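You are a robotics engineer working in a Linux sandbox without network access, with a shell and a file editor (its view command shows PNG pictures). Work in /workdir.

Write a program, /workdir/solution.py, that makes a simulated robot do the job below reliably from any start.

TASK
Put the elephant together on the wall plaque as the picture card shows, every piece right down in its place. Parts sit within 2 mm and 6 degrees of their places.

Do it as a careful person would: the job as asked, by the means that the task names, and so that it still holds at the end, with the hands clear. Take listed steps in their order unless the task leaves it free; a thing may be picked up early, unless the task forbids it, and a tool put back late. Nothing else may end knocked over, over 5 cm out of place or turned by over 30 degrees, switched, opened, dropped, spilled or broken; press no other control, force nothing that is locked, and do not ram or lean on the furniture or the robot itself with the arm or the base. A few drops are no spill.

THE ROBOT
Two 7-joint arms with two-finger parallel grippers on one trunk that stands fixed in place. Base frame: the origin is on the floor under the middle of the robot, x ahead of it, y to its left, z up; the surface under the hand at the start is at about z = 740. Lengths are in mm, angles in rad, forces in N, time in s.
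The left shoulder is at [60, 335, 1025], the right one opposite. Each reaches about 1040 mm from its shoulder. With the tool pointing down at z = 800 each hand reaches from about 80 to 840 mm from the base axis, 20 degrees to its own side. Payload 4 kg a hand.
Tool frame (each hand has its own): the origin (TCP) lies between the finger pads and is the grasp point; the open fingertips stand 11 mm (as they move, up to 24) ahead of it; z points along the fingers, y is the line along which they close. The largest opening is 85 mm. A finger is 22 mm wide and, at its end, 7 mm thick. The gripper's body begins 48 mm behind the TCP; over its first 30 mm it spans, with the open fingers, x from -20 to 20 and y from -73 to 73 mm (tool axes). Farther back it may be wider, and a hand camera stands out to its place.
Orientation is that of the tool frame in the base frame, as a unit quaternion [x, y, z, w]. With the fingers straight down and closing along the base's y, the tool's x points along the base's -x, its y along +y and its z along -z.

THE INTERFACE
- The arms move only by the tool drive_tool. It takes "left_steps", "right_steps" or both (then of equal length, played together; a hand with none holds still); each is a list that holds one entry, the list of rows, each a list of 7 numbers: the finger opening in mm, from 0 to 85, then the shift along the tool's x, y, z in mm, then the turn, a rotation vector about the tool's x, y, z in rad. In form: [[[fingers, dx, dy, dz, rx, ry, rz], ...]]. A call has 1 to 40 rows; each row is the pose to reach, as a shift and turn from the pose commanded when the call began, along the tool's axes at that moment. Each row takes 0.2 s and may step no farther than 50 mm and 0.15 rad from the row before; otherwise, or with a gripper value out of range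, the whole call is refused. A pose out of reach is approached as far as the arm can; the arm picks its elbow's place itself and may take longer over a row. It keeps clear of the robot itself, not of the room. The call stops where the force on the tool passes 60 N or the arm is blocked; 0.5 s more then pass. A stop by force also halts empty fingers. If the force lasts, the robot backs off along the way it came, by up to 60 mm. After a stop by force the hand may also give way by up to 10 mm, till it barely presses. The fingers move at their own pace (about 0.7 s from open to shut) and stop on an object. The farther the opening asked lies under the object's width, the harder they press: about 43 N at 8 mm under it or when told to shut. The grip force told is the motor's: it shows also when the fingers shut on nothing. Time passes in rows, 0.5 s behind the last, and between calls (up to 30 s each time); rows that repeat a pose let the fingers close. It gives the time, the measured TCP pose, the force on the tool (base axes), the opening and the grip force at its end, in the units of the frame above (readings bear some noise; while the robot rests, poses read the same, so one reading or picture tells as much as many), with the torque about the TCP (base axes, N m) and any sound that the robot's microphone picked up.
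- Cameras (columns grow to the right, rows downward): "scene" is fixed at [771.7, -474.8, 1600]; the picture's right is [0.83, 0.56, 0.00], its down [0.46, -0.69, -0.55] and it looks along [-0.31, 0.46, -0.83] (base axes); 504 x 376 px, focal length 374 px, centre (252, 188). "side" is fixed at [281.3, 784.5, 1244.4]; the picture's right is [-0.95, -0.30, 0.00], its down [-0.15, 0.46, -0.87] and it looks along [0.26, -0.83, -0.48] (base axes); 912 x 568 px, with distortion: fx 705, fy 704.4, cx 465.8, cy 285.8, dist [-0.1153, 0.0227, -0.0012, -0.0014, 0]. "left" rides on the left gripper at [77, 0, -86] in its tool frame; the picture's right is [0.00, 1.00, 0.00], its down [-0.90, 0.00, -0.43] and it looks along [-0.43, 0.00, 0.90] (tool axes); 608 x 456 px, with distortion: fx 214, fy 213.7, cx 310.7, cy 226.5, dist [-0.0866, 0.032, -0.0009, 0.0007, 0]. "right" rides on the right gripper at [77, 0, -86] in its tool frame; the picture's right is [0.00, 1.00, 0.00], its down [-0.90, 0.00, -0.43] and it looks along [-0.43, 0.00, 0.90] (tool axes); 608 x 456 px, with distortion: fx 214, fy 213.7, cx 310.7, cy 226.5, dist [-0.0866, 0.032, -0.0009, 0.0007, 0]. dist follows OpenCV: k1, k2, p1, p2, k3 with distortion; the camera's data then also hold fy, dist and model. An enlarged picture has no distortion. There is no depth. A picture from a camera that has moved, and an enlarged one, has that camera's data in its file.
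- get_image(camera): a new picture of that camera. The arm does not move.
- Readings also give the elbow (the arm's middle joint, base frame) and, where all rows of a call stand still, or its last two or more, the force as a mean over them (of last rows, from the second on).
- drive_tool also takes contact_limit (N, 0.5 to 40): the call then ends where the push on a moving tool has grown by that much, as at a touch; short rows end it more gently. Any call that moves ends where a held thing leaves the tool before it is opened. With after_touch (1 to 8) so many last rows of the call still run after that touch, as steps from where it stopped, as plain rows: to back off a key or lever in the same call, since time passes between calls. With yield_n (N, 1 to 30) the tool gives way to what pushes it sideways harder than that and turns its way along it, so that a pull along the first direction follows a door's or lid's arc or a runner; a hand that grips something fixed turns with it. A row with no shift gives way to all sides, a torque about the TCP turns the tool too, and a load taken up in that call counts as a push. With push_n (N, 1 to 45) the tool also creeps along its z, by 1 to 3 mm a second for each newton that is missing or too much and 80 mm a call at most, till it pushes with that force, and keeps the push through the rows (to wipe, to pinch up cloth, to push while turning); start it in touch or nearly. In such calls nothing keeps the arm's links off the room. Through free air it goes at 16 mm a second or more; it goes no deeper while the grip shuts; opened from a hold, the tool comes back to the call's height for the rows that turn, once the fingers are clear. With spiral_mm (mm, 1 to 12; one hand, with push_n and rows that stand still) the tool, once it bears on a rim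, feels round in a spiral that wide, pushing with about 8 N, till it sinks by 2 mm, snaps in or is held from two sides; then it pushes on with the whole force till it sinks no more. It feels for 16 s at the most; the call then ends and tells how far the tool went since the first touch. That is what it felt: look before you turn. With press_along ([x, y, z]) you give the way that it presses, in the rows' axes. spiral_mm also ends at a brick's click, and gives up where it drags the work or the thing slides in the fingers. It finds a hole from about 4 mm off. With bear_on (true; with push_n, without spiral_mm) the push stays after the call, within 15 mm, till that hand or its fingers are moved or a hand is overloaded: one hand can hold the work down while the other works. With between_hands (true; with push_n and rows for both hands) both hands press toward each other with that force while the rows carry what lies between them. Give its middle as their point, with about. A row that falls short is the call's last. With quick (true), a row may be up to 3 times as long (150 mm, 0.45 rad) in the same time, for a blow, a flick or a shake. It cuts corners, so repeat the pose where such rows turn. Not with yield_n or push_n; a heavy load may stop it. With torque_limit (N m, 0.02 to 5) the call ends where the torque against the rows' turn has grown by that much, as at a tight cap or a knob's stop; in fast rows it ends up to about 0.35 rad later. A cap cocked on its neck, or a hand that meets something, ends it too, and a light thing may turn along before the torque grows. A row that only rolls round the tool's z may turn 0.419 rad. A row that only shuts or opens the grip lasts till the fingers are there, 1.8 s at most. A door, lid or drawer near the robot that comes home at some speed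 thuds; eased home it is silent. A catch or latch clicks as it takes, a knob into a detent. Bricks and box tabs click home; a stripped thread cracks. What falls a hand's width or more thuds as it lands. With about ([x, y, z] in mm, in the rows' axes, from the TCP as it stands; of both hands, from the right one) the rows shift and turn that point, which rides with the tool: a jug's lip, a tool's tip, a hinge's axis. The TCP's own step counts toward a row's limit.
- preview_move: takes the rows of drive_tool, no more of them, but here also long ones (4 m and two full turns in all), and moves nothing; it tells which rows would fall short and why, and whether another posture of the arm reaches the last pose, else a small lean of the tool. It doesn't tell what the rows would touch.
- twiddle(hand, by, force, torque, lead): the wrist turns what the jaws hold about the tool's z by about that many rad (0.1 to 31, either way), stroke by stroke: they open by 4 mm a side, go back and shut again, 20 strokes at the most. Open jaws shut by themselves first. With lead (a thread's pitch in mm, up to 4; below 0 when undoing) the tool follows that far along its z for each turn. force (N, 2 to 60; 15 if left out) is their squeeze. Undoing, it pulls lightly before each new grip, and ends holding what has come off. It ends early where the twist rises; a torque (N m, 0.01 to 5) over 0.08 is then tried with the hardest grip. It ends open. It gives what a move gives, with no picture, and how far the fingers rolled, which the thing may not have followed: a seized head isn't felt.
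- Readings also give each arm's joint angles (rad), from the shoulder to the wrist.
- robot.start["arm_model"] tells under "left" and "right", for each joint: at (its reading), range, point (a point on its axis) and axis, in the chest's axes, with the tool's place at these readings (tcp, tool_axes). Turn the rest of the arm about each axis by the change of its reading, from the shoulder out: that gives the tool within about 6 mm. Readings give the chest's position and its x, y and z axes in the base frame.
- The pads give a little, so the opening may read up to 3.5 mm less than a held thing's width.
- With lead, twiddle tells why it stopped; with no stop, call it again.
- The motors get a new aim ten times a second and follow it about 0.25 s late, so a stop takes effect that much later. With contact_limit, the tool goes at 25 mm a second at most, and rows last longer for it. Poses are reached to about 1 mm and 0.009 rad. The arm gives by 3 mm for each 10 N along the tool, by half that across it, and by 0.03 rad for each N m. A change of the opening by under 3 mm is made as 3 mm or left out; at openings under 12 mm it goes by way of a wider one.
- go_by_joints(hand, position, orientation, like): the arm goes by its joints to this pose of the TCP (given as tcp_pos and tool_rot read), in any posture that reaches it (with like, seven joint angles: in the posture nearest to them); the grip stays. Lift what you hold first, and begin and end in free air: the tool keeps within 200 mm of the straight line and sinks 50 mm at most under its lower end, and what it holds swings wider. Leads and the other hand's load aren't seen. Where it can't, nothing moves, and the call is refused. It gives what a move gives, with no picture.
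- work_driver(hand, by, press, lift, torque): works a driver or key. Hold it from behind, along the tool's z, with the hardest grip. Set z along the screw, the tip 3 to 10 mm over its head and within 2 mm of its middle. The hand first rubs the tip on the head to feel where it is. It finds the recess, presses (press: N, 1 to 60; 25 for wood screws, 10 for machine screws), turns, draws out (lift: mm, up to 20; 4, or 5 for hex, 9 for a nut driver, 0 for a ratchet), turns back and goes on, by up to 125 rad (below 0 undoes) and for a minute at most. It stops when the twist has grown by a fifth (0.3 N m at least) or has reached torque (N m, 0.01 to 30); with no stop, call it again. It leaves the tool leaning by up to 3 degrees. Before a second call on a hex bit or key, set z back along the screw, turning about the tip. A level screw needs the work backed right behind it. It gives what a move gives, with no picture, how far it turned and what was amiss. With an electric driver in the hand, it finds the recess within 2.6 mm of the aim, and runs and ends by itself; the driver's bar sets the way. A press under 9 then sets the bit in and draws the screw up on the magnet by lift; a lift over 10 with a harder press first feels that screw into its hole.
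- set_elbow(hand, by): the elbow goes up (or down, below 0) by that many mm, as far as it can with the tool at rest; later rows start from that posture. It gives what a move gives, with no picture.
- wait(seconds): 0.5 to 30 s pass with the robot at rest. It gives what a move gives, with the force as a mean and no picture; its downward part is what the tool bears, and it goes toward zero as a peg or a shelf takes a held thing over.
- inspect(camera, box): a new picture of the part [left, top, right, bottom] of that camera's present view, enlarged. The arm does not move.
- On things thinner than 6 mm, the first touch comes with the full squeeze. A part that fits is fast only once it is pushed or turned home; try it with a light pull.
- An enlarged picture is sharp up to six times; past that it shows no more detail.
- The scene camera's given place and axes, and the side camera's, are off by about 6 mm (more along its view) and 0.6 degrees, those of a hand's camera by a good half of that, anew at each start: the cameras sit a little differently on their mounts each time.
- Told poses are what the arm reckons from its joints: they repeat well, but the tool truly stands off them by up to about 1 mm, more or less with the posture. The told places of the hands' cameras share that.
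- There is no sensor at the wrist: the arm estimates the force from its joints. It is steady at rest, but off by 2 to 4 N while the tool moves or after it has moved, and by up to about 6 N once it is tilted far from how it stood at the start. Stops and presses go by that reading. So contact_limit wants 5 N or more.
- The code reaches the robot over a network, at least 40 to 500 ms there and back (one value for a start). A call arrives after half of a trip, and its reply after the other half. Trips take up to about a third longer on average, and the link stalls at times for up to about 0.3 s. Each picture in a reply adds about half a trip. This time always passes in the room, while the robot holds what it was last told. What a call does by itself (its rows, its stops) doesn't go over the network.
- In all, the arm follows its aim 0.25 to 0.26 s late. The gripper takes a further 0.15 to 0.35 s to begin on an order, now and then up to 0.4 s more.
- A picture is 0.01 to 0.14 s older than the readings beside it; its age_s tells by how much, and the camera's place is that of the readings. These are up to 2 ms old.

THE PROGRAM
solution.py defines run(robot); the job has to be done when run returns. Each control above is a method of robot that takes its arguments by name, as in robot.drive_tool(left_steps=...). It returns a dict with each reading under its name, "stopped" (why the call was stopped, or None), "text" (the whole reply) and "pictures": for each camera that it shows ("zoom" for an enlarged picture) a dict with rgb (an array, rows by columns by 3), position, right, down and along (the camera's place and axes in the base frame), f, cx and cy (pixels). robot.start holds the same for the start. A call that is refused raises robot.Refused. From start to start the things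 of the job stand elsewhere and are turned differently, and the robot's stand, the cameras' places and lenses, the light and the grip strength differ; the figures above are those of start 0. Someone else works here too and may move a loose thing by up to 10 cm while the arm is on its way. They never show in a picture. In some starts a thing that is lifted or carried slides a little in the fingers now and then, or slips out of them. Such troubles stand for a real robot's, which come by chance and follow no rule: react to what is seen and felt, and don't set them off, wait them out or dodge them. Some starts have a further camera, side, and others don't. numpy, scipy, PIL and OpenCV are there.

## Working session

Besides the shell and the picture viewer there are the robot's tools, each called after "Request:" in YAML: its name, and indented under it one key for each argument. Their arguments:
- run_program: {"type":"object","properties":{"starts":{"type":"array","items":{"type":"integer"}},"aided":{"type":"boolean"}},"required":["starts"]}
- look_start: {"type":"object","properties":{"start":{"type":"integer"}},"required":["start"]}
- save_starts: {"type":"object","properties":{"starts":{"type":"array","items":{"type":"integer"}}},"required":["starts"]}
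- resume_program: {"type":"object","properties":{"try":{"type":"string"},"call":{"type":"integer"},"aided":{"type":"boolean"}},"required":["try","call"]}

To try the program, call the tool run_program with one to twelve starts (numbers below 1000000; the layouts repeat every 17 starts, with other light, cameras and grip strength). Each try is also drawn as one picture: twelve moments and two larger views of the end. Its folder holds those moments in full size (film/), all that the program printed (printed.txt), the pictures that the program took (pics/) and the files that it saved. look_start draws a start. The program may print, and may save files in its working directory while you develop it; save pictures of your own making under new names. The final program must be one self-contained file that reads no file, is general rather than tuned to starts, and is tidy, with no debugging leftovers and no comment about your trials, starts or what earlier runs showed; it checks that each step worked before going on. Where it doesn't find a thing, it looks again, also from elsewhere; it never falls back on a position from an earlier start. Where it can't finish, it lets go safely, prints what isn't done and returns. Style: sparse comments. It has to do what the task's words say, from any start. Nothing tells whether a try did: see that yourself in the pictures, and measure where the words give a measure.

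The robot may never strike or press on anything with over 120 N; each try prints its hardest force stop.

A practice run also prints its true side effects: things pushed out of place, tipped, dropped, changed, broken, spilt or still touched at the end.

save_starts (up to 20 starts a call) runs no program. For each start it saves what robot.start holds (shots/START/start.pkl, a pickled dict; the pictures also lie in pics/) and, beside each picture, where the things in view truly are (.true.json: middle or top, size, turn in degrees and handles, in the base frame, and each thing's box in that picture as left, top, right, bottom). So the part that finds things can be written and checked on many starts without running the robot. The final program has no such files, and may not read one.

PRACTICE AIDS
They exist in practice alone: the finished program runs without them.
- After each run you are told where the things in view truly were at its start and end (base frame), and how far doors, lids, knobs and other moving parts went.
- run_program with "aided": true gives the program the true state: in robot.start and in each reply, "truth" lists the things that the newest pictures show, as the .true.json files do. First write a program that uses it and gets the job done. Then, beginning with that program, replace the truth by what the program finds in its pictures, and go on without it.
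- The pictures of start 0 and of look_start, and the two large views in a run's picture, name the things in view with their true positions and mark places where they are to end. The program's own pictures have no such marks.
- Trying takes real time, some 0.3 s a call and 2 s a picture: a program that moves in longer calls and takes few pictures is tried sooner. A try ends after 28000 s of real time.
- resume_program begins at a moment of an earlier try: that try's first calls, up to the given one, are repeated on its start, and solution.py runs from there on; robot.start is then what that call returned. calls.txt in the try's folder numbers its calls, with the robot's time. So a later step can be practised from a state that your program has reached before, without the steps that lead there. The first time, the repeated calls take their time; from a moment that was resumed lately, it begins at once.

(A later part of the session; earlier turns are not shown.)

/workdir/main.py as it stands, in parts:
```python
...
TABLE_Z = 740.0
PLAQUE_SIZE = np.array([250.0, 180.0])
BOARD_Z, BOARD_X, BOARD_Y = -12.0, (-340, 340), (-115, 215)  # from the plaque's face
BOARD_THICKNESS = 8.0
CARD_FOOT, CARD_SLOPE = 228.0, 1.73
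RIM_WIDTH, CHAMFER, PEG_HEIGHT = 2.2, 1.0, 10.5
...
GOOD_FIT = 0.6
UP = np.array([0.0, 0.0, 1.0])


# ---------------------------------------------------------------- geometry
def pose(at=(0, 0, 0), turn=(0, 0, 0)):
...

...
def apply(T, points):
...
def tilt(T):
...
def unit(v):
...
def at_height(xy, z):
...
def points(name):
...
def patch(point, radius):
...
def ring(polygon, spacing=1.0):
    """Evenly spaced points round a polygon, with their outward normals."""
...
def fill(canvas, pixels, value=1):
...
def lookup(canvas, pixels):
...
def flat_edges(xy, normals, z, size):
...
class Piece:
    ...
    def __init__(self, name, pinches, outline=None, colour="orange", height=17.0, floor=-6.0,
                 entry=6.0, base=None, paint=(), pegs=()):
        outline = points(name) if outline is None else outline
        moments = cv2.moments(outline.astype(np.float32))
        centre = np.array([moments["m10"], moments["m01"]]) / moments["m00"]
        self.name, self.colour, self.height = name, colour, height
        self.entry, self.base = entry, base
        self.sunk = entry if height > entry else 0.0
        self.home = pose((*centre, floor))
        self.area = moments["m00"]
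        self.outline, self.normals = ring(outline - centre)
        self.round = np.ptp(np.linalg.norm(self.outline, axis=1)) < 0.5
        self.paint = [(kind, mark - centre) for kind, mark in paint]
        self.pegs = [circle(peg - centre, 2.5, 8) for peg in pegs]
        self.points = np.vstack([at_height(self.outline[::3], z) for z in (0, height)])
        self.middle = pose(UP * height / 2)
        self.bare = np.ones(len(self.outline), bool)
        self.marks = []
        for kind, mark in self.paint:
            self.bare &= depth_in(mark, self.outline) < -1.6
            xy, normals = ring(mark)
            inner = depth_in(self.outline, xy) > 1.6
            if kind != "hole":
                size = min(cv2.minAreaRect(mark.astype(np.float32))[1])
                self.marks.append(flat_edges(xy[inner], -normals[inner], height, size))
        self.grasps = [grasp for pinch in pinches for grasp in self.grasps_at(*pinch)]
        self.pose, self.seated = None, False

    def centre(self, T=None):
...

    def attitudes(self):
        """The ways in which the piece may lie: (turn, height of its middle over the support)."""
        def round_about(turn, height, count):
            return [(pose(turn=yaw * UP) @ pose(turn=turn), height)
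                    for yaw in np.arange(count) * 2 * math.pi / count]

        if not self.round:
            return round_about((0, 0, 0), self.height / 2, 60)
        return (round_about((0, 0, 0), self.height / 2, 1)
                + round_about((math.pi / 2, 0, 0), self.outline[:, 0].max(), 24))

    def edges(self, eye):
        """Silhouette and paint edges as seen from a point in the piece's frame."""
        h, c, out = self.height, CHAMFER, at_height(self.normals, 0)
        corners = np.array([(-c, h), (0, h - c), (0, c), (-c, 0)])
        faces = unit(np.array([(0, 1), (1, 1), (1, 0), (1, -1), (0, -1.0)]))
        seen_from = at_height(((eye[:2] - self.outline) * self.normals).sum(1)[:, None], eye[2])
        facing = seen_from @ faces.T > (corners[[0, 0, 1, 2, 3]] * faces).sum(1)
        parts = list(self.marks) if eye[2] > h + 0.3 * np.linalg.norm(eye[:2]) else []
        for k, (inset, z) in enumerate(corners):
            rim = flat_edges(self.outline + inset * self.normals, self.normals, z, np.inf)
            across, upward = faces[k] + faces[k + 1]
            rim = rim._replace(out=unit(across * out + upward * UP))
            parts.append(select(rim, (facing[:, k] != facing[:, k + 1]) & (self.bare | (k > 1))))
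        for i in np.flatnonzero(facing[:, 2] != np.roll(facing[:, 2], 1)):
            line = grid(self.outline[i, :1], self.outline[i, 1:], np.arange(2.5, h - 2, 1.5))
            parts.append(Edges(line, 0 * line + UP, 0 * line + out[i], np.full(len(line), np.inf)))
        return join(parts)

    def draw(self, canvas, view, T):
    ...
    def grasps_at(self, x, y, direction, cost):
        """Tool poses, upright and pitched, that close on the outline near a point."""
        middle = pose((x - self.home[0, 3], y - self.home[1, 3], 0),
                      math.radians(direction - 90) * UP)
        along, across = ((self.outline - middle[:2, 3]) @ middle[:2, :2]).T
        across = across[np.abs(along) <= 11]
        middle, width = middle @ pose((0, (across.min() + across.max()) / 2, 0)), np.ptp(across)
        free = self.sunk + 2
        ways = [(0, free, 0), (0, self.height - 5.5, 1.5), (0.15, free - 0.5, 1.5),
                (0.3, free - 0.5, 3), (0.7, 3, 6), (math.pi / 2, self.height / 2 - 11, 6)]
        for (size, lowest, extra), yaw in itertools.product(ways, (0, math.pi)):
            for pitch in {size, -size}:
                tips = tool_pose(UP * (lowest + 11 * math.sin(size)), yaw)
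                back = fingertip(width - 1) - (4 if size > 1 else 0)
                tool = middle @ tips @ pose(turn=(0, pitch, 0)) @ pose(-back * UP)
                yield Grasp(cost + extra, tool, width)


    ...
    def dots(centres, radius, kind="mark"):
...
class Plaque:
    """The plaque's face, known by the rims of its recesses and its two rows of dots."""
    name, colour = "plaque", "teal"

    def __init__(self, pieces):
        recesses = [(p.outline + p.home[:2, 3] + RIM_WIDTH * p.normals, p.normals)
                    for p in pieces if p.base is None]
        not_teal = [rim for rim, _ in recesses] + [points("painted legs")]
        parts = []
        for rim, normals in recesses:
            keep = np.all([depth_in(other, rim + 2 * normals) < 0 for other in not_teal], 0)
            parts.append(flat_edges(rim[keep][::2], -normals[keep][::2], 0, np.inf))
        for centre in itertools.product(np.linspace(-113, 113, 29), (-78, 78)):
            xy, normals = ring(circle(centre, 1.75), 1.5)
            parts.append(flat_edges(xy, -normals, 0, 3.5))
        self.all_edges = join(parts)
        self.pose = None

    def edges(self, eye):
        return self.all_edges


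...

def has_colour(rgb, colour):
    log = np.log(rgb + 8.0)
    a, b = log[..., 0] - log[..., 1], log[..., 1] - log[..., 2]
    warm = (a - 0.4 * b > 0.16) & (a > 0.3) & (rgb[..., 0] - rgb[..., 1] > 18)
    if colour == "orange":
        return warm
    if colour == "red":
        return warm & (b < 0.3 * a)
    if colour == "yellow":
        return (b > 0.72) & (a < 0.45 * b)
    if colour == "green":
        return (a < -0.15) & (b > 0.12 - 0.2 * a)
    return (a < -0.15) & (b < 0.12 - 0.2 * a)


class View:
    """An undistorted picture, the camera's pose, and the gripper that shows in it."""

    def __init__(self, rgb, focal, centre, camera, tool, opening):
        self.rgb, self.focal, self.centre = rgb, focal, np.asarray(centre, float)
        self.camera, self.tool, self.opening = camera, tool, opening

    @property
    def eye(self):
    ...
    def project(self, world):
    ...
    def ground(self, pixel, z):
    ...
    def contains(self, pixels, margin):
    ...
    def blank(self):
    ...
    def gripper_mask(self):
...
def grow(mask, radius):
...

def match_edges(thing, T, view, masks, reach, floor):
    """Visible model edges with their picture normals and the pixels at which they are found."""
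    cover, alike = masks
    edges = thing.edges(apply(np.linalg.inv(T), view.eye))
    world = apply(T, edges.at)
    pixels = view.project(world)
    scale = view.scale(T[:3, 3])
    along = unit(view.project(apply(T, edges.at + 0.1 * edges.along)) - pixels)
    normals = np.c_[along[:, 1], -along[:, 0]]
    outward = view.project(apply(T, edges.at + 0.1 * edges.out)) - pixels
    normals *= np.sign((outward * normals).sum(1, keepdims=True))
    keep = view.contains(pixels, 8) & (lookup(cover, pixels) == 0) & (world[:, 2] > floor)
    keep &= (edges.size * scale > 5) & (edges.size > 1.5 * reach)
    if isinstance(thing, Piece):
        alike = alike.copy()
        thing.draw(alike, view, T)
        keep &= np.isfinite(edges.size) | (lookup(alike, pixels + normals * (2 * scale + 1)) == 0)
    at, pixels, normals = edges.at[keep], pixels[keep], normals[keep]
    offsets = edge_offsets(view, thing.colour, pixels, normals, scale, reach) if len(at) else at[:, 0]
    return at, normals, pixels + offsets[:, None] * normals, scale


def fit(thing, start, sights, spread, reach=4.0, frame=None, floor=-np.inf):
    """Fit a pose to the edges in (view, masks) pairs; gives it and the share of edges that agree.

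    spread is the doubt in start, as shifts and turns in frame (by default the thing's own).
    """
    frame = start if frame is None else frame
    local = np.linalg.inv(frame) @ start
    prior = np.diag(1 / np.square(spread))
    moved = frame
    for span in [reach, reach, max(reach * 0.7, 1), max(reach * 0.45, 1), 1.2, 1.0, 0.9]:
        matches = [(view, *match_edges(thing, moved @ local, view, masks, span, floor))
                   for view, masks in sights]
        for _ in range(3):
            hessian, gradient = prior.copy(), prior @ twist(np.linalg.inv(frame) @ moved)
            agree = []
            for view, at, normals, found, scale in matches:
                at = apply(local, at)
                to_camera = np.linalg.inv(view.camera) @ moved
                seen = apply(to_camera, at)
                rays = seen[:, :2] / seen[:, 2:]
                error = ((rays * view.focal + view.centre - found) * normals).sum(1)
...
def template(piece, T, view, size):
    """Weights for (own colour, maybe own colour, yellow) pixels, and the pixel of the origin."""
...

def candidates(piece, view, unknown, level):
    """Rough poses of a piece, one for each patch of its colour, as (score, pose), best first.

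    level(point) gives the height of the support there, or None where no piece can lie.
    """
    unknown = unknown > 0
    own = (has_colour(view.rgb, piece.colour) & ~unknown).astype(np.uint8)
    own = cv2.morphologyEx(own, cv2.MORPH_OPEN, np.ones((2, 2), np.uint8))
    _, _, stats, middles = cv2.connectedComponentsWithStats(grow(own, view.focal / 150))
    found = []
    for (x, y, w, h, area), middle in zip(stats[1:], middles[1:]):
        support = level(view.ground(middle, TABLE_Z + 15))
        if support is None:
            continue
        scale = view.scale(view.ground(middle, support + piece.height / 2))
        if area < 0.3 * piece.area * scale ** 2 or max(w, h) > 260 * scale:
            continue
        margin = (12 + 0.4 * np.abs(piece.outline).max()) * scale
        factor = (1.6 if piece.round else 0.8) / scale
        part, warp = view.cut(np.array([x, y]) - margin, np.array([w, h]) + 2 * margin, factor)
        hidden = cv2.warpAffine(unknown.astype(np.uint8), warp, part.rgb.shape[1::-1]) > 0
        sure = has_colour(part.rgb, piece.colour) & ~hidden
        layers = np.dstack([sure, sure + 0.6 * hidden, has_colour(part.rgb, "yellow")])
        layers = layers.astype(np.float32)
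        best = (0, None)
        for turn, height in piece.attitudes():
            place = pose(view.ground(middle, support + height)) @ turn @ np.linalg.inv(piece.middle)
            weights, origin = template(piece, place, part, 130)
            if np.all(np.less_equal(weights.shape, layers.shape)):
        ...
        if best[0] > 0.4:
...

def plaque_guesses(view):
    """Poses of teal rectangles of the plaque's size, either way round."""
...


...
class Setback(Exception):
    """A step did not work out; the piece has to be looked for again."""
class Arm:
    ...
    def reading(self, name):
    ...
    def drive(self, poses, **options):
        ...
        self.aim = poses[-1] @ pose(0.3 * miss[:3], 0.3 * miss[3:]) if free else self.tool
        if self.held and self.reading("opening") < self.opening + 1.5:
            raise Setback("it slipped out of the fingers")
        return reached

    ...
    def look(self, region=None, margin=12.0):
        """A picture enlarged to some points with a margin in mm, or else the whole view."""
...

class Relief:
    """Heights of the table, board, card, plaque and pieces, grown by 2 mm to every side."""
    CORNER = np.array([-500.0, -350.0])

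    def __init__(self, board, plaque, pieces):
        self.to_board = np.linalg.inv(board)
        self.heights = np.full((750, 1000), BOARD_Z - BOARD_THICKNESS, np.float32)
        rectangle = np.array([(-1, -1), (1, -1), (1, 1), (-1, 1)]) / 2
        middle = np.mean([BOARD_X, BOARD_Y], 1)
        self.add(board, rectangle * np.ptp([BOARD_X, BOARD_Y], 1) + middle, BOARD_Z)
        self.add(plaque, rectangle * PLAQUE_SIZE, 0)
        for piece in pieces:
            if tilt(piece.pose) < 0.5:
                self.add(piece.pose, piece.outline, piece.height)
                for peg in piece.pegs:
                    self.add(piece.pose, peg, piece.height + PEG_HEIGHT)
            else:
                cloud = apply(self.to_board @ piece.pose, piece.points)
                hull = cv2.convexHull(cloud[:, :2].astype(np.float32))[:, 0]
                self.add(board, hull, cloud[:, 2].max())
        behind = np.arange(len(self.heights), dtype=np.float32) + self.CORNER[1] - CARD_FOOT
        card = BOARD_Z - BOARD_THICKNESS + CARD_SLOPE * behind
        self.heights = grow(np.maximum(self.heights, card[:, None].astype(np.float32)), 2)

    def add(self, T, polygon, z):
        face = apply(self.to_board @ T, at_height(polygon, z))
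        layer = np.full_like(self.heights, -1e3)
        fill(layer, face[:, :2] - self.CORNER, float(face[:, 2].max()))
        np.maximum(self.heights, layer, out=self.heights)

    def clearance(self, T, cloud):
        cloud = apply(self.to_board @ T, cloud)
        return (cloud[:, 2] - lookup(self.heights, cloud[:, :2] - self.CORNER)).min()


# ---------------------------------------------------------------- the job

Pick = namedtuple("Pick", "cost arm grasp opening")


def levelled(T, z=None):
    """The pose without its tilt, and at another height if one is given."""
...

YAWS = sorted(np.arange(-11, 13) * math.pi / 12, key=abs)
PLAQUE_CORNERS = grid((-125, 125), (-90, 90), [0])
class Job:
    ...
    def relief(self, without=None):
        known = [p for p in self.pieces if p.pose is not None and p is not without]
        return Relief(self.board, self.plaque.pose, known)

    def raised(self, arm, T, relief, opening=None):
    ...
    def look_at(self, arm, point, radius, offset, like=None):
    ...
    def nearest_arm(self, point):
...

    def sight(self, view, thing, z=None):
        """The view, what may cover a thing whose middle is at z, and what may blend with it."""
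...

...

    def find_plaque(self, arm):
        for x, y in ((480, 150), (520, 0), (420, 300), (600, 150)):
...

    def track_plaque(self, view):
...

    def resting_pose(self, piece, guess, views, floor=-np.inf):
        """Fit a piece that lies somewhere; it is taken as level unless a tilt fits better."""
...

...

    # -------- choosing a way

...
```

```bash
cd /workdir && cat > ed.py <<'E'
def sub(f,a,b):
    s=open(f).read(); assert s.count(a)==1,(f,a,s.count(a)); open(f,'w').write(s.replace(a,b))
def between(f,a,b,new):
    s=open(f).read(); i=s.index(a); j=s.index(b,i) if b else len(s); open(f,'w').write(s[:i]+new+s[j:])
A,B,C,D,J,Z=('src/'+n+'.py' for n in('a_head','b_models','c_vision','d_arm','e_job','z_dev'))
E
python3 - <<'E'
from ed import *
between(C,'def has_colour','class View','''def has_colour(rgb, colour):
    log = np.log(rgb + 8.0)
    a, b = log[..., 0] - log[..., 1], log[..., 1] - log[..., 2]
    warm = (a - 0.4 * b > 0.16) & (a > 0.3) & (rgb[..., 0] - rgb[..., 1] > 18)
    if colour == "orange":
        overexposed = (rgb[..., 0] > 238) & (a > 0.1) & (b > 0.38) & (b < 0.55 + a)
        return warm | overexposed
    if colour == "red":
        return warm & ((b < 0.3 * a) | (a - 0.45 * b > 0.6))
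    if colour == "yellow":
        return (b > 0.72) & (a > -0.1) & (a < 0.45 * b)
    if colour == "green":
        return (a < -0.15) & (b > 0.12 - 0.2 * a)
    return (a < -0.15) & (b < 0.12 - 0.2 * a)


# A view, with masks of the gripper and of things that have the sought colour, and what is about.
Sight = namedtuple("Sight", "view gripper alike relief")


''')
sub(C,'''def match_edges(thing, T, view, masks, reach, floor):
    """Visible model edges with their picture normals and the pixels at which they are found."""
    cover, alike = masks
''','''def match_edges(thing, T, sight, reach):
    """Visible model edges with their picture normals and the pixels at which they are found."""
    view, gripper, alike, relief = sight
''')
sub(C,"keep = view.contains(pixels, 8) & (lookup(cover, pixels) == 0) & (world[:, 2] > floor)","keep = view.contains(pixels, 8) & (lookup(gripper, pixels) == 0)\n    keep &= ~relief.hides(world, view.eye)")
sub(C,'''def fit(thing, start, sights, spread, reach=4.0, frame=None, floor=-np.inf):
    """Fit a pose to the edges in (view, masks) pairs; gives it and the share of edges that agree.

    spread is the doubt in start, as shifts and turns in frame (by default the thing's own).
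''','''def fit(thing, start, sights, spread, reach, frame=None):
    """Fit a pose to the edges in the sights; gives it and the share of the edges that agree.

    spread is the doubt in start, as shifts and turns in frame (by default the thing's own), and
    reach is how far off an edge is looked for.
''')
sub(C,'''        matches = [(view, *match_edges(thing, moved @ local, view, masks, span, floor))
                   for view, masks in sights]
''','''        matches = [(sight.view, *match_edges(thing, moved @ local, sight, span)) for sight in sights]
''')
sub(C,'''def candidates(piece, view, unknown, level):
    """Rough poses of a piece, one for each patch of its colour, as (score, pose), best first.

    level(point) gives the height of the support there, or None where no piece can lie.
    """
    unknown = unknown > 0
''','''def candidates(piece, sight, upset):
    """Rough poses of a piece on the patches of its colour, as (score, pose), best first."""
    view = sight.view
    unknown = (sight.gripper | grow(sight.alike, view.focal / 150)) > 0
''')
sub(C,"support = level(view.ground(middle, TABLE_Z + 15))","support = sight.relief.support(view.ground(middle, TABLE_Z + 25))")
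between(C,"        best = (0, None)\n","def plaque_guesses",'''        scored = []
        for turn, height in piece.attitudes(upset):
            place = pose(view.ground(middle, support + height)) @ turn @ np.linalg.inv(piece.middle)
            weights, origin = template(piece, place, part, 130)
            if np.all(np.less_equal(weights.shape, layers.shape)):
                _, score, _, corner = cv2.minMaxLoc(cv2.matchTemplate(layers, weights, cv2.TM_CCORR))
                place[:3, 3] += part.ground(corner + origin, support + height) - piece.centre(place)
                scored.append((score, place))
        found += sorted(scored, key=lambda entry: -entry[0])[:10 if upset else 1]
    return sorted((entry for entry in found if entry[0] > 0.4), key=lambda entry: -entry[0])


''')
between(B,"    def attitudes(self)","    def edges(self, eye):\n        \"\"\"Silh",'''    def attitudes(self, upset):
        """Turns in which the piece may lie, each with the height of its middle over the support."""
        def angles(count):
            return np.arange(count) * 2 * math.pi / count

        leans = [(0, 0, 0)]
        if upset:
            leans += [(math.pi, 0, 0)] + [
                (lean * math.cos(way), lean * math.sin(way), 0)
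                for lean in (0.35, 0.7, 1.15, math.pi / 2) for way in angles(1 if self.round else 12)]
        for lean in leans:
            turn = pose(turn=lean)
            height = -apply(turn, self.points - self.middle[:3, 3])[:, 2].min()
            for yaw in angles(1 if self.round and abs(turn[2, 2]) > 0.99 else 24 if upset else 60):
                yield pose(turn=yaw * UP) @ turn, height

''')
sub(B,"        self.sunk = entry if height > entry else 0.0\n","")
sub(B,"free = self.sunk + 2","free = self.entry + 2 if self.height > self.entry else 2")
sub(B,'''"""The plaque's face, known by the rims of its recesses and its two rows of dots."""''','''"""The plaque's face, known by its border, the rims of its recesses and two rows of dots."""''')
sub(B,"        parts = []\n        for rim, normals in recesses:","        parts = [flat_edges(*ring(RECTANGLE * (PLAQUE_SIZE - 0.3), 4.0), 0, np.inf)]\n        for rim, normals in recesses:")
sub(A,"UP = np.array([0.0, 0.0, 1.0])\n","UP = np.array([0.0, 0.0, 1.0])\nRECTANGLE = np.array([(-1, -1), (1, -1), (1, 1), (-1, 1)]) / 2\n")
between(D,"class Relief:",None,'''class Relief:
    """Heights of the table, the card, the board and some things on it, grown by 2 mm."""
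    CORNER = np.array([-550.0, -400.0])

    def __init__(self, board, things):
        self.to_board = np.linalg.inv(board)
        self.heights = np.full((800, 1100), BOARD_Z - BOARD_THICKNESS, np.float32)
        sides = [BOARD_X, BOARD_Y]
        self.add(board, RECTANGLE * np.ptp(sides, 1) + np.mean(sides, 1), BOARD_Z)
        for thing in things:
            if tilt(thing.pose) < 0.7:
                self.add(thing.pose, thing.outline, thing.height)
                for peg in thing.pegs:
                    self.add(thing.pose, peg, thing.height + PEG_HEIGHT)
            else:
                cloud = apply(self.to_board @ thing.pose, thing.points)
                hull = cv2.convexHull(cloud[:, :2].astype(np.float32))[:, 0]
                self.add(board, hull, cloud[:, 2].max())
        behind = np.arange(len(self.heights), dtype=np.float32) + self.CORNER[1] - CARD_FOOT
        card = BOARD_Z - BOARD_THICKNESS + CARD_SLOPE * behind
        self.heights = grow(np.maximum(self.heights, card[:, None].astype(np.float32)), 2)

    def add(self, T, polygon, z):
        face = apply(self.to_board @ T, at_height(polygon, z))
        layer = np.full_like(self.heights, -1e3)
        fill(layer, face[:, :2] - self.CORNER, float(face[:, 2].max()))
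        np.maximum(self.heights, layer, out=self.heights)

    def gaps(self, cloud):
        cloud = apply(self.to_board, cloud)
        return cloud[:, 2] - lookup(self.heights, cloud[:, :2] - self.CORNER)

    def clearance(self, T, cloud):
        return self.gaps(apply(T, cloud)).min()

    def hides(self, cloud, eye):
        rays = unit(eye - cloud)
        return np.any([self.gaps(cloud + way * rays) < -2 for way in (1, 4, 8, 13, 20, 30)], 0)

    def support(self, point):
        """The height on which a piece would lie there; None off the working area."""
        x, y, _ = apply(self.to_board, point)
        if abs(x) < 520 and -300 < y < CARD_FOOT + 10:
            return point[2] - np.median(self.gaps(patch(point, 8)))
        return None


''')
sub(B,'''    name, colour = "plaque", "teal"
''','''    name, colour = "plaque", "teal"
    outline, height, pegs = RECTANGLE * PLAQUE_SIZE, 0.0, ()
''')
sub(D,'''        if self.held and self.reading("opening") < self.opening + 1.5:
            raise Setback("it slipped out of the fingers")
''','''        if self.held:
            self.held.pose = self.tool @ self.grip
            if self.reading("opening") < self.opening + 1.5:
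                self.held = None
                raise Setback("it slipped out of the fingers")
''')
sub(J,'''        known = [p for p in self.pieces if p.pose is not None and p is not without]
        return Relief(self.board, self.plaque.pose, known)
''','''        return Relief(self.plaque.pose if self.board is None else self.board,
                      [thing for thing in [self.plaque, *self.pieces]
                       if thing.pose is not None and thing is not without])
''')
between(J,"    def sight(self","    def find_plaque",'''    def sight(self, view, thing):
        alike = view.blank()
        colours = ("orange", "red") if thing.colour == "orange" else (thing.colour,)
        for other in self.pieces:
            if other is not thing and other.pose is not None and other.colour in colours:
                other.draw(alike, view, other.pose)
        if thing.colour == "orange":
            fill(alike, view.project(apply(self.plaque.pose, at_height(points("painted legs"), 0))))
        return Sight(view, view.gripper_mask(), alike, self.relief(thing))

    def set_plaque(self, T):
        for piece in self.pieces:
            if piece.seated:
                piece.pose = T @ np.linalg.inv(self.plaque.pose) @ piece.pose
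        self.plaque.pose = T

    def spot_plaque(self, view):
        last, fits = self.plaque.pose, []
        for guess in plaque_guesses(view):
            if last is None or guess[:3, 0] @ last[:3, 0] > 0:
                self.set_plaque(guess)
                fits.append(fit(self.plaque, guess, [self.sight(view, self.plaque)],
                                (8, 8, 8, 0.02, 0.02, 0.05), 8.0))
        T, share = max(fits, key=lambda result: result[1], default=(None, 0))
        found = share > GOOD_FIT
        self.set_plaque(levelled(T, None if last is None else last[2, 3]) if found else last)
        return found

''')
between(J,"    def resting_pose(","    # -------- choosing",'''    def resting_pose(self, piece, guess, views):
        """Fit a piece that lies somewhere; it is taken as level unless a tilt fits better."""
        sights = [self.sight(view, piece) for view in views]
        T, share = fit(piece, guess, sights, (5, 5, 3, 0.15, 0.15, 0.15), 5.0)
        if share < 0.9:
            T, share = max((T, share), fit(piece, T, sights, (3, 3, 2, 0.1, 0.1, 0.1), 3.0),
                           key=lambda result: result[1])
        level = squared_up(piece, T)
        if level is None:
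            return T, share
        level, level_share = fit(piece, level, sights, (2, 2, 2, 1e-4, 1e-4, 0.05), 2.5,
                                 pose(piece.centre(level)))
        return (level, level_share) if level_share > share - 0.06 else (T, share)

    def spot_pieces(self, view, wanted, upset=False):
        found = []
        for piece in wanted:
            rough = candidates(piece, self.sight(view, piece), upset)
            found += [(score, piece, T) for score, T in rough[:10 if upset else 2]]
        fits = []
        for score, piece, guess in found:
            T, share = self.resting_pose(piece, guess, [view])
            shown = view.contains(view.project(apply(T, piece.points)), 0).mean()
            if (share > GOOD_FIT + 0.1 and shown > 0.8
                    and np.linalg.norm(piece.centre(T) - piece.centre(guess)) < 15):
                fits.append((share + score - 0.04 * tilt(T), piece, T))
        taken = view.blank()
        for _, piece, T in sorted(fits, key=lambda entry: -entry[0]):
            if piece.pose is None and not lookup(taken, view.project(piece.centre(T)[None])):
                piece.pose = T
                piece.draw(taken, view, T)

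    def search(self, near=None):
        """Look for all loose pieces: round a given point, over the board, then more closely."""
        loose = [piece for piece in self.pieces if not piece.seated]
        for piece in loose:
            piece.pose = None
        wide = [(apply(self.board, (x, 50, BOARD_Z)), 190) for x in (-240, 240, 0)]
        close = [(apply(self.board, (x, y, BOARD_Z)), 150)
                 for x, y in ((150, 150), (350, 140), (350, -60), (150, -130), (0, 0),
                              (-150, -130), (-350, -60), (-350, 140), (-150, 150))]
        if near is not None:
            near = np.r_[near[:2], self.board[2, 3]]
            wide = [(near, 130)] + sorted(wide, key=lambda look: np.linalg.norm(look[0] - near))
        views = []
        for point, radius in wide + close:
            views.append(self.look_at(self.nearest_arm(point), point, radius, (radius + 120) * UP))
            if radius == 130 or len(views) == len(wide):
                self.track_plaque(views[-1]) or self.spot_plaque(views[-1])
            self.spot_pieces(views[-1], [piece for piece in loose if piece.pose is None])
            while len(views) >= len(wide) and views:
                self.spot_pieces(views.pop(0), [p for p in loose if p.pose is None], True)
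                wide = []
            if all(piece.pose is not None for piece in loose):
                return

''')
sub(J,'''YAWS = sorted(''','''def squared_up(piece, T):
    """The pose with the piece's face exactly level or upright, if it is nearly so."""
    square = round(tilt(T) / (math.pi / 2)) * math.pi / 2
    if abs(tilt(T) - square) > 0.3:
        return None
    correction = pose(turn=(square - tilt(T)) * unit(np.cross(UP, T[:3, 2])))
    return pose(piece.centre(T)) @ correction @ pose(-piece.centre(T)) @ T


YAWS = sorted(''')
E
```

```text
(no output)
```

```bash
cd /workdir && ls && cat mk.sh ed.py && wc src/*
```

```text
b2.py
b3.py
b4.py
b5.py
b6.py
b7.py
build1.py
build2.py
build3.py
build4.py
cal0.py
cal1.pkl
cal1.py
cal2.pkl
cal2.py
cal3.pkl
cal3.py
chk1.py
chk2.py
col.py
colstat.pkl
colstat.py
data.pkl
ed.py
exp1.py
exp2.py
exp3.py
exp4.py
eye.py
grips.py
lib0.py
main.py
mk.sh
models1.pkl
ov.py
paint.pkl
pics
reg.pkl
runs
sheet.py
shots
solution.py
src
start0
summ.py
t1.py
t2.py
t3.py
v
#!/bin/bash
# mk.sh [dev]: assemble main.py and solution.py
cd /workdir
python3 - "$@" <<'PY'
import sys,glob
s=''.join(open(f).read() for f in sorted(glob.glob('src/[a-y]_*.py'))).replace('@SHAPES@',open('src/shapes.txt').read())
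s=s.rstrip()+'\n'
open('main.py','w').write(s)
if len(sys.argv)>1:
    if sys.argv[1]!='none': open('solution.py','w').write(s+'\n\n'+''.join(open(f'src/z_{a}.py').read() for a in sys.argv[1:]))
else: open('solution.py','w').write(s)
PY
def sub(f,a,b):
    s=open(f).read(); assert s.count(a)==1,(f,a,s.count(a)); open(f,'w').write(s.replace(a,b))
def between(f,a,b,new):
    s=open(f).read(); i=s.index(a); j=s.index(b,i) if b else len(s); open(f,'w').write(s[:i]+new+s[j:])
A,B,C,D,J,Z=('src/'+n+'.py' for n in('a_head','b_models','c_vision','d_arm','e_job','z_dev'))
  141   590  4646 src/a_head.py
  177  1173  9451 src/b_models.py
  231  1550 11958 src/c_vision.py
  185   951  8752 src/d_arm.py
  576  2950 26497 src/e_job.py
   76   460  5101 src/shapes.txt
   86   525  5304 src/z_dev.py
   32   165  1560 src/z_exp.py
 1504  8364 73269 total
```

```bash
cd /workdir && cat src/a_head.py src/b_models.py
```

```text
"""Put the elephant together on the wall plaque.

The hand cameras fit the known shapes of the plaque and the pieces to the pictures. Each piece
is gripped so that the fingers are free where it lies and where it goes, measured again in the
hand, lowered by touch and checked after it is let go. A piece that cannot go straight to its
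place is first set down on the board. Poses are 4 x 4 matrices; lengths are in mm.
"""
import itertools
import math
from collections import namedtuple

import cv2
import numpy as np
from scipy.ndimage import gaussian_filter1d
from scipy.optimize import least_squares
from scipy.spatial.transform import Rotation

# Outlines and paint of the finished elephant: x,y from the middle of the plaque's face.
@SHAPES@
TABLE_Z = 740.0
PLAQUE_SIZE = np.array([250.0, 180.0])
BOARD_Z, BOARD_X, BOARD_Y = -12.0, (-340, 340), (-115, 215)  # from the plaque's face
BOARD_THICKNESS = 8.0
CARD_FOOT, CARD_SLOPE = 228.0, 1.73
RIM_WIDTH, CHAMFER, PEG_HEIGHT = 2.2, 1.0, 10.5
CARRY_HEIGHT = 33.0
SETTLING_ROWS = 3

CAMERA_AT = np.array([77.0, 0.0, -86.3])
CAMERA_AXES = np.array([[0, 1, 0], [-0.9026, 0, -0.4305], [-0.4305, 0, 0.9026]]).T
WRIST_LENGTH, WRIST_REACH = 309.5, 720.0
GOOD_FIT = 0.6
UP = np.array([0.0, 0.0, 1.0])
RECTANGLE = np.array([(-1, -1), (1, -1), (1, 1), (-1, 1)]) / 2


# ---------------------------------------------------------------- geometry

def pose(at=(0, 0, 0), turn=(0, 0, 0)):
    T = np.eye(4)
    T[:3, :3] = turn if np.ndim(turn) == 2 else cv2.Rodrigues(np.array(turn, float))[0]
    T[:3, 3] = at
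    return T


def twist(T):
    return np.r_[T[:3, 3], Rotation.from_matrix(T[:3, :3]).as_rotvec()]


def apply(T, points):
    return np.asarray(points, float) @ T[:3, :3].T + T[:3, 3]


def lifted(T, height):
    return pose(height * UP) @ T


def tilt(T):
    return math.acos(np.clip(T[2, 2], -1, 1))


def unit(v):
    return v / np.maximum(np.linalg.norm(v, axis=-1, keepdims=True), 1e-9)


def at_height(xy, z):
    return np.column_stack([xy, np.broadcast_to(z, len(xy))])


def grid(xs, ys, zs):
    return np.array(list(itertools.product(xs, ys, zs)), float)


def points(name):
    return np.array([pair.split(",") for pair in SHAPES[name].split()], float)


def circle(centre, radius, count=48):
    angle = np.arange(count) * 2 * math.pi / count
    return np.add(centre, radius * np.c_[np.cos(angle), np.sin(angle)])


def patch(point, radius):
    return at_height(circle(point[:2], radius, 24), point[2])


def ring(polygon, spacing=1.0):
    """Evenly spaced points round a polygon, with their outward normals."""
    closed = np.vstack([polygon, polygon[:1]])
    run = np.r_[0, np.cumsum(np.linalg.norm(np.diff(closed, axis=0), axis=1))]
    steps = np.linspace(0, run[-1], max(8, round(run[-1] / spacing)), endpoint=False)
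    xy = np.c_[np.interp(steps, run, closed[:, 0]), np.interp(steps, run, closed[:, 1])]
    along = unit(np.roll(xy, -1, 0) - np.roll(xy, 1, 0))
    return xy, np.c_[along[:, 1], -along[:, 0]]


def depth_in(polygon, xy):
    contour = polygon.astype(np.float32)
    return np.array([cv2.pointPolygonTest(contour, (float(x), float(y)), True) for x, y in xy])


def fill(canvas, pixels, value=1):
    corners = np.round(np.clip(pixels, -2e4, 2e4) * 8).astype(np.int32)
    cv2.fillPoly(canvas, [corners], value, shift=3)


def lookup(canvas, pixels):
    column, row = np.round(pixels).astype(int).T
    return canvas[row.clip(0, canvas.shape[0] - 1), column.clip(0, canvas.shape[1] - 1)]


def tool_pose(at, yaw, lean=(0, 0, 0)):
    return pose(at, lean) @ pose(turn=yaw * UP) @ np.diag([-1.0, 1.0, -1.0, 1.0])


def yaw_and_lean(T):
    lean = unit(np.array([T[1, 2], -T[0, 2], 0])) * (math.pi - tilt(T))
    x = pose(turn=-lean)[:3, :3] @ T[:3, 0]
    return math.atan2(-x[1], -x[0]), lean


def fingertip(opening):
    """How far the fingertips stand ahead of the TCP; the linkage swings them."""
    return math.sqrt(57.5 ** 2 - (opening / 2 - 5.5) ** 2) - 33


FINGER = np.vstack([grid(np.linspace(-half, half, 5), np.linspace(0.5, thick, 3), [-back])
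                    for back, half, thick in ((0, 11, 7), (7, 11, 11), (18, 11, 15), (38, 16, 24))])
HAND = np.vstack([grid((-20, 0, 20), np.linspace(-73, 73, 9), [-48]),
                  at_height(circle((0, 0), 48, 12), -85), at_height(circle((0, 0), 50, 12), -250),
                  grid((55, 77, 100), (-24, 0, 24), (-72, -110)), grid([95], (-45, 45), [-185])])


def finger_points(opening, side):
    return (FINGER + [0, opening / 2, fingertip(opening)]) * [1, side, 1]


def gripper_points(opening):
    return np.vstack([finger_points(opening, 1), finger_points(opening, -1), HAND])


# ---------------------------------------------------------------- the things

# Points on boundaries of a thing's own colour: place, direction along and out, and the width of
# the mark that they belong to.
Edges = namedtuple("Edges", "at along out size")
Grasp = namedtuple("Grasp", "cost tool width")


def flat_edges(xy, normals, z, size):
    out = at_height(normals, 0)
    return Edges(at_height(xy, z), np.cross(UP, out), out, np.full(len(xy), float(size)))


def join(parts):
    return Edges(*map(np.concatenate, zip(*parts)))


def select(edges, keep):
    return Edges(*(field[keep] for field in edges))


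class Piece:
    """A painted prism. Its frame is in the middle of its underside, with the plaque's axes.

    pinches are (x, y, closing direction in degrees, cost). The piece rests at z = floor and is
    guided by its recess, pegs or socket over the last `entry` mm.
    """

    def __init__(self, name, pinches, outline=None, colour="orange", height=17.0, floor=-6.0,
                 entry=6.0, base=None, paint=(), pegs=()):
        outline = points(name) if outline is None else outline
        moments = cv2.moments(outline.astype(np.float32))
        centre = np.array([moments["m10"], moments["m01"]]) / moments["m00"]
        self.name, self.colour, self.height = name, colour, height
        self.entry, self.base = entry, base
        self.home = pose((*centre, floor))
        self.area = moments["m00"]
        self.outline, self.normals = ring(outline - centre)
        self.round = np.ptp(np.linalg.norm(self.outline, axis=1)) < 0.5
        self.paint = [(kind, mark - centre) for kind, mark in paint]
        self.pegs = [circle(peg - centre, 2.5, 8) for peg in pegs]
        self.points = np.vstack([at_height(self.outline[::3], z) for z in (0, height)])
        self.middle = pose(UP * height / 2)
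        self.bare = np.ones(len(self.outline), bool)
        self.marks = []
        for kind, mark in self.paint:
            self.bare &= depth_in(mark, self.outline) < -1.6
            xy, normals = ring(mark)
            inner = depth_in(self.outline, xy) > 1.6
            if kind != "hole":
                size = min(cv2.minAreaRect(mark.astype(np.float32))[1])
                self.marks.append(flat_edges(xy[inner], -normals[inner], height, size))
        self.grasps = [grasp for pinch in pinches for grasp in self.grasps_at(*pinch)]
        self.pose, self.seated = None, False

    def centre(self, T=None):
        return ((self.pose if T is None else T) @ self.middle)[:3, 3]

    def attitudes(self, upset):
        """Turns in which the piece may lie, each with the height of its middle over the support."""
        def angles(count):
            return np.arange(count) * 2 * math.pi / count

        leans = [(0, 0, 0)]
        if upset:
            leans += [(math.pi, 0, 0)] + [
                (lean * math.cos(way), lean * math.sin(way), 0)
                for lean in (0.35, 0.7, 1.15, math.pi / 2) for way in angles(1 if self.round else 12)]
        for lean in leans:
            turn = pose(turn=lean)
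            height = -apply(turn, self.points - self.middle[:3, 3])[:, 2].min()
            for yaw in angles(1 if self.round and abs(turn[2, 2]) > 0.99 else 24 if upset else 60):
                yield pose(turn=yaw * UP) @ turn, height

    def edges(self, eye):
        """Silhouette and paint edges as seen from a point in the piece's frame."""
        h, c, out = self.height, CHAMFER, at_height(self.normals, 0)
        corners = np.array([(-c, h), (0, h - c), (0, c), (-c, 0)])
        faces = unit(np.array([(0, 1), (1, 1), (1, 0), (1, -1), (0, -1.0)]))
        seen_from = at_height(((eye[:2] - self.outline) * self.normals).sum(1)[:, None], eye[2])
        facing = seen_from @ faces.T > (corners[[0, 0, 1, 2, 3]] * faces).sum(1)
        parts = list(self.marks) if eye[2] > h + 0.3 * np.linalg.norm(eye[:2]) else []
        for k, (inset, z) in enumerate(corners):
            rim = flat_edges(self.outline + inset * self.normals, self.normals, z, np.inf)
            across, upward = faces[k] + faces[k + 1]
            rim = rim._replace(out=unit(across * out + upward * UP))
            parts.append(select(rim, (facing[:, k] != facing[:, k + 1]) & (self.bare | (k > 1))))
        for i in np.flatnonzero(facing[:, 2] != np.roll(facing[:, 2], 1)):
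            line = grid(self.outline[i, :1], self.outline[i, 1:], np.arange(2.5, h - 2, 1.5))
            parts.append(Edges(line, 0 * line + UP, 0 * line + out[i], np.full(len(line), np.inf)))
        return join(parts)

    def draw(self, canvas, view, T):
        eye = apply(np.linalg.inv(T), view.eye)
        low, high = (view.project(apply(T, at_height(self.outline, z))) for z in (0, self.height))
        facing = ((eye[:2] - self.outline) * self.normals).sum(1) > 0
        cuts = np.flatnonzero(facing != np.roll(facing, 1))
        for first, last in zip(cuts, np.roll(cuts, -1)):
            wall = np.arange(first, first + (last - first) % len(low) + 1) % len(low)
            fill(canvas, np.vstack([low[wall], high[wall[::-1]]]))
        fill(canvas, low)
        fill(canvas, high)

    def grasps_at(self, x, y, direction, cost):
        """Tool poses, upright and pitched, that close on the outline near a point."""
        middle = pose((x - self.home[0, 3], y - self.home[1, 3], 0),
                      math.radians(direction - 90) * UP)
        along, across = ((self.outline - middle[:2, 3]) @ middle[:2, :2]).T
        across = across[np.abs(along) <= 11]
        middle, width = middle @ pose((0, (across.min() + across.max()) / 2, 0)), np.ptp(across)
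        free = self.entry + 2 if self.height > self.entry else 2
        ways = [(0, free, 0), (0, self.height - 5.5, 1.5), (0.15, free - 0.5, 1.5),
                (0.3, free - 0.5, 3), (0.7, 3, 6), (math.pi / 2, self.height / 2 - 11, 6)]
        for (size, lowest, extra), yaw in itertools.product(ways, (0, math.pi)):
            for pitch in {size, -size}:
                tips = tool_pose(UP * (lowest + 11 * math.sin(size)), yaw)
                back = fingertip(width - 1) - (4 if size > 1 else 0)
                tool = middle @ tips @ pose(turn=(0, pitch, 0)) @ pose(-back * UP)
                yield Grasp(cost + extra, tool, width)


def elephant():
    """The pieces in the order in which they go on; the slim ones need room for the fingers."""
    def dots(centres, radius, kind="mark"):
        return [(kind, circle(centre, radius, 24)) for centre in centres]

    def leg(side, pinches):
        return Piece(side + " leg", pinches, paint=[("yellow", points(side + " band")),
                                                    *dots(points(side + " toes"), 2.8)])

    tail = Piece("tail", [(91, 4, 17, 0), (93, -6, 10, 0.5), (85, 16, 30, 1), (94, -14, 7, 2)],
                 paint=[("mark", points("tuft"))])
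    trunk = Piece("trunk", [(-102, 37, -10, 0), (-101, 44, -2, 1)])
    head = Piece("head", [(-49.3, 29, angle, 0) for angle in range(2, 180, 20)],
                 pegs=points("head pegs"), paint=[("yellow", points("cap")), ("mark", points("eye")),
                                                  *dots(points("cap dots"), 1.2)])
    body = Piece("body", [(23, 16, 90, 0), (34, 16, 90, 1), (10, 16, 91, 1)],
                 pegs=points("body pegs"))
    front = leg("front", [(-11, -40, -1, 0), (-11, -46, -1, 1), (-11, -39, 88, 2)])
    hind = leg("hind", [(65, -44, 20, 0), (67, -50, 19, 1), (63, -38, 100, 2)])
    on_pegs = dict(height=10.0, floor=11.0, entry=PEG_HEIGHT)
    ear = Piece("ear", [(-33.5, 28, 7, 0), (-33.5, 23, 2, 1), (-35, 25, 93, 3)], colour="red",
                paint=dots(points("ear dots"), 0.9) + dots(points("head pegs"), 2.9, "hole"),
                base=head, **on_pegs)
    socket = (25.0, 13.0)
    cloth = Piece("saddle cloth", [(25, 21, 0, 0), (25, 13, 0, 1), (25, 29, 0, 1), (25, 19, 90, 3)],
                  paint=dots(circle(socket, 13.5, 18), 1.24) + dots([socket], 10.4, "hole")
                  + dots(points("body pegs"), 2.9, "hole"), colour="yellow", base=body, **on_pegs)
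    boss = Piece("mirror boss", [(*socket, angle, 0) for angle in range(0, 180, 15)],
                 outline=circle(socket, 10), colour="green", height=19.0, floor=11.0, entry=10.0,
                 base=cloth, paint=dots([socket], 7.1, "hole"))
    return [tail, trunk, head, body, front, hind, ear, cloth, boss]


class Plaque:
    """The plaque's face, known by its border, the rims of its recesses and two rows of dots."""
    name, colour = "plaque", "teal"
    outline, height, pegs = RECTANGLE * PLAQUE_SIZE, 0.0, ()

    def __init__(self, pieces):
        recesses = [(p.outline + p.home[:2, 3] + RIM_WIDTH * p.normals, p.normals)
                    for p in pieces if p.base is None]
        not_teal = [rim for rim, _ in recesses] + [points("painted legs")]
        parts = [flat_edges(*ring(RECTANGLE * (PLAQUE_SIZE - 0.3), 4.0), 0, np.inf)]
        for rim, normals in recesses:
            keep = np.all([depth_in(other, rim + 2 * normals) < 0 for other in not_teal], 0)
            parts.append(flat_edges(rim[keep][::2], -normals[keep][::2], 0, np.inf))
        for centre in itertools.product(np.linspace(-113, 113, 29), (-78, 78)):
            xy, normals = ring(circle(centre, 1.75), 1.5)
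            parts.append(flat_edges(xy, -normals, 0, 3.5))
        self.all_edges = join(parts)
        self.pose = None

    def edges(self, eye):
        return self.all_edges
```

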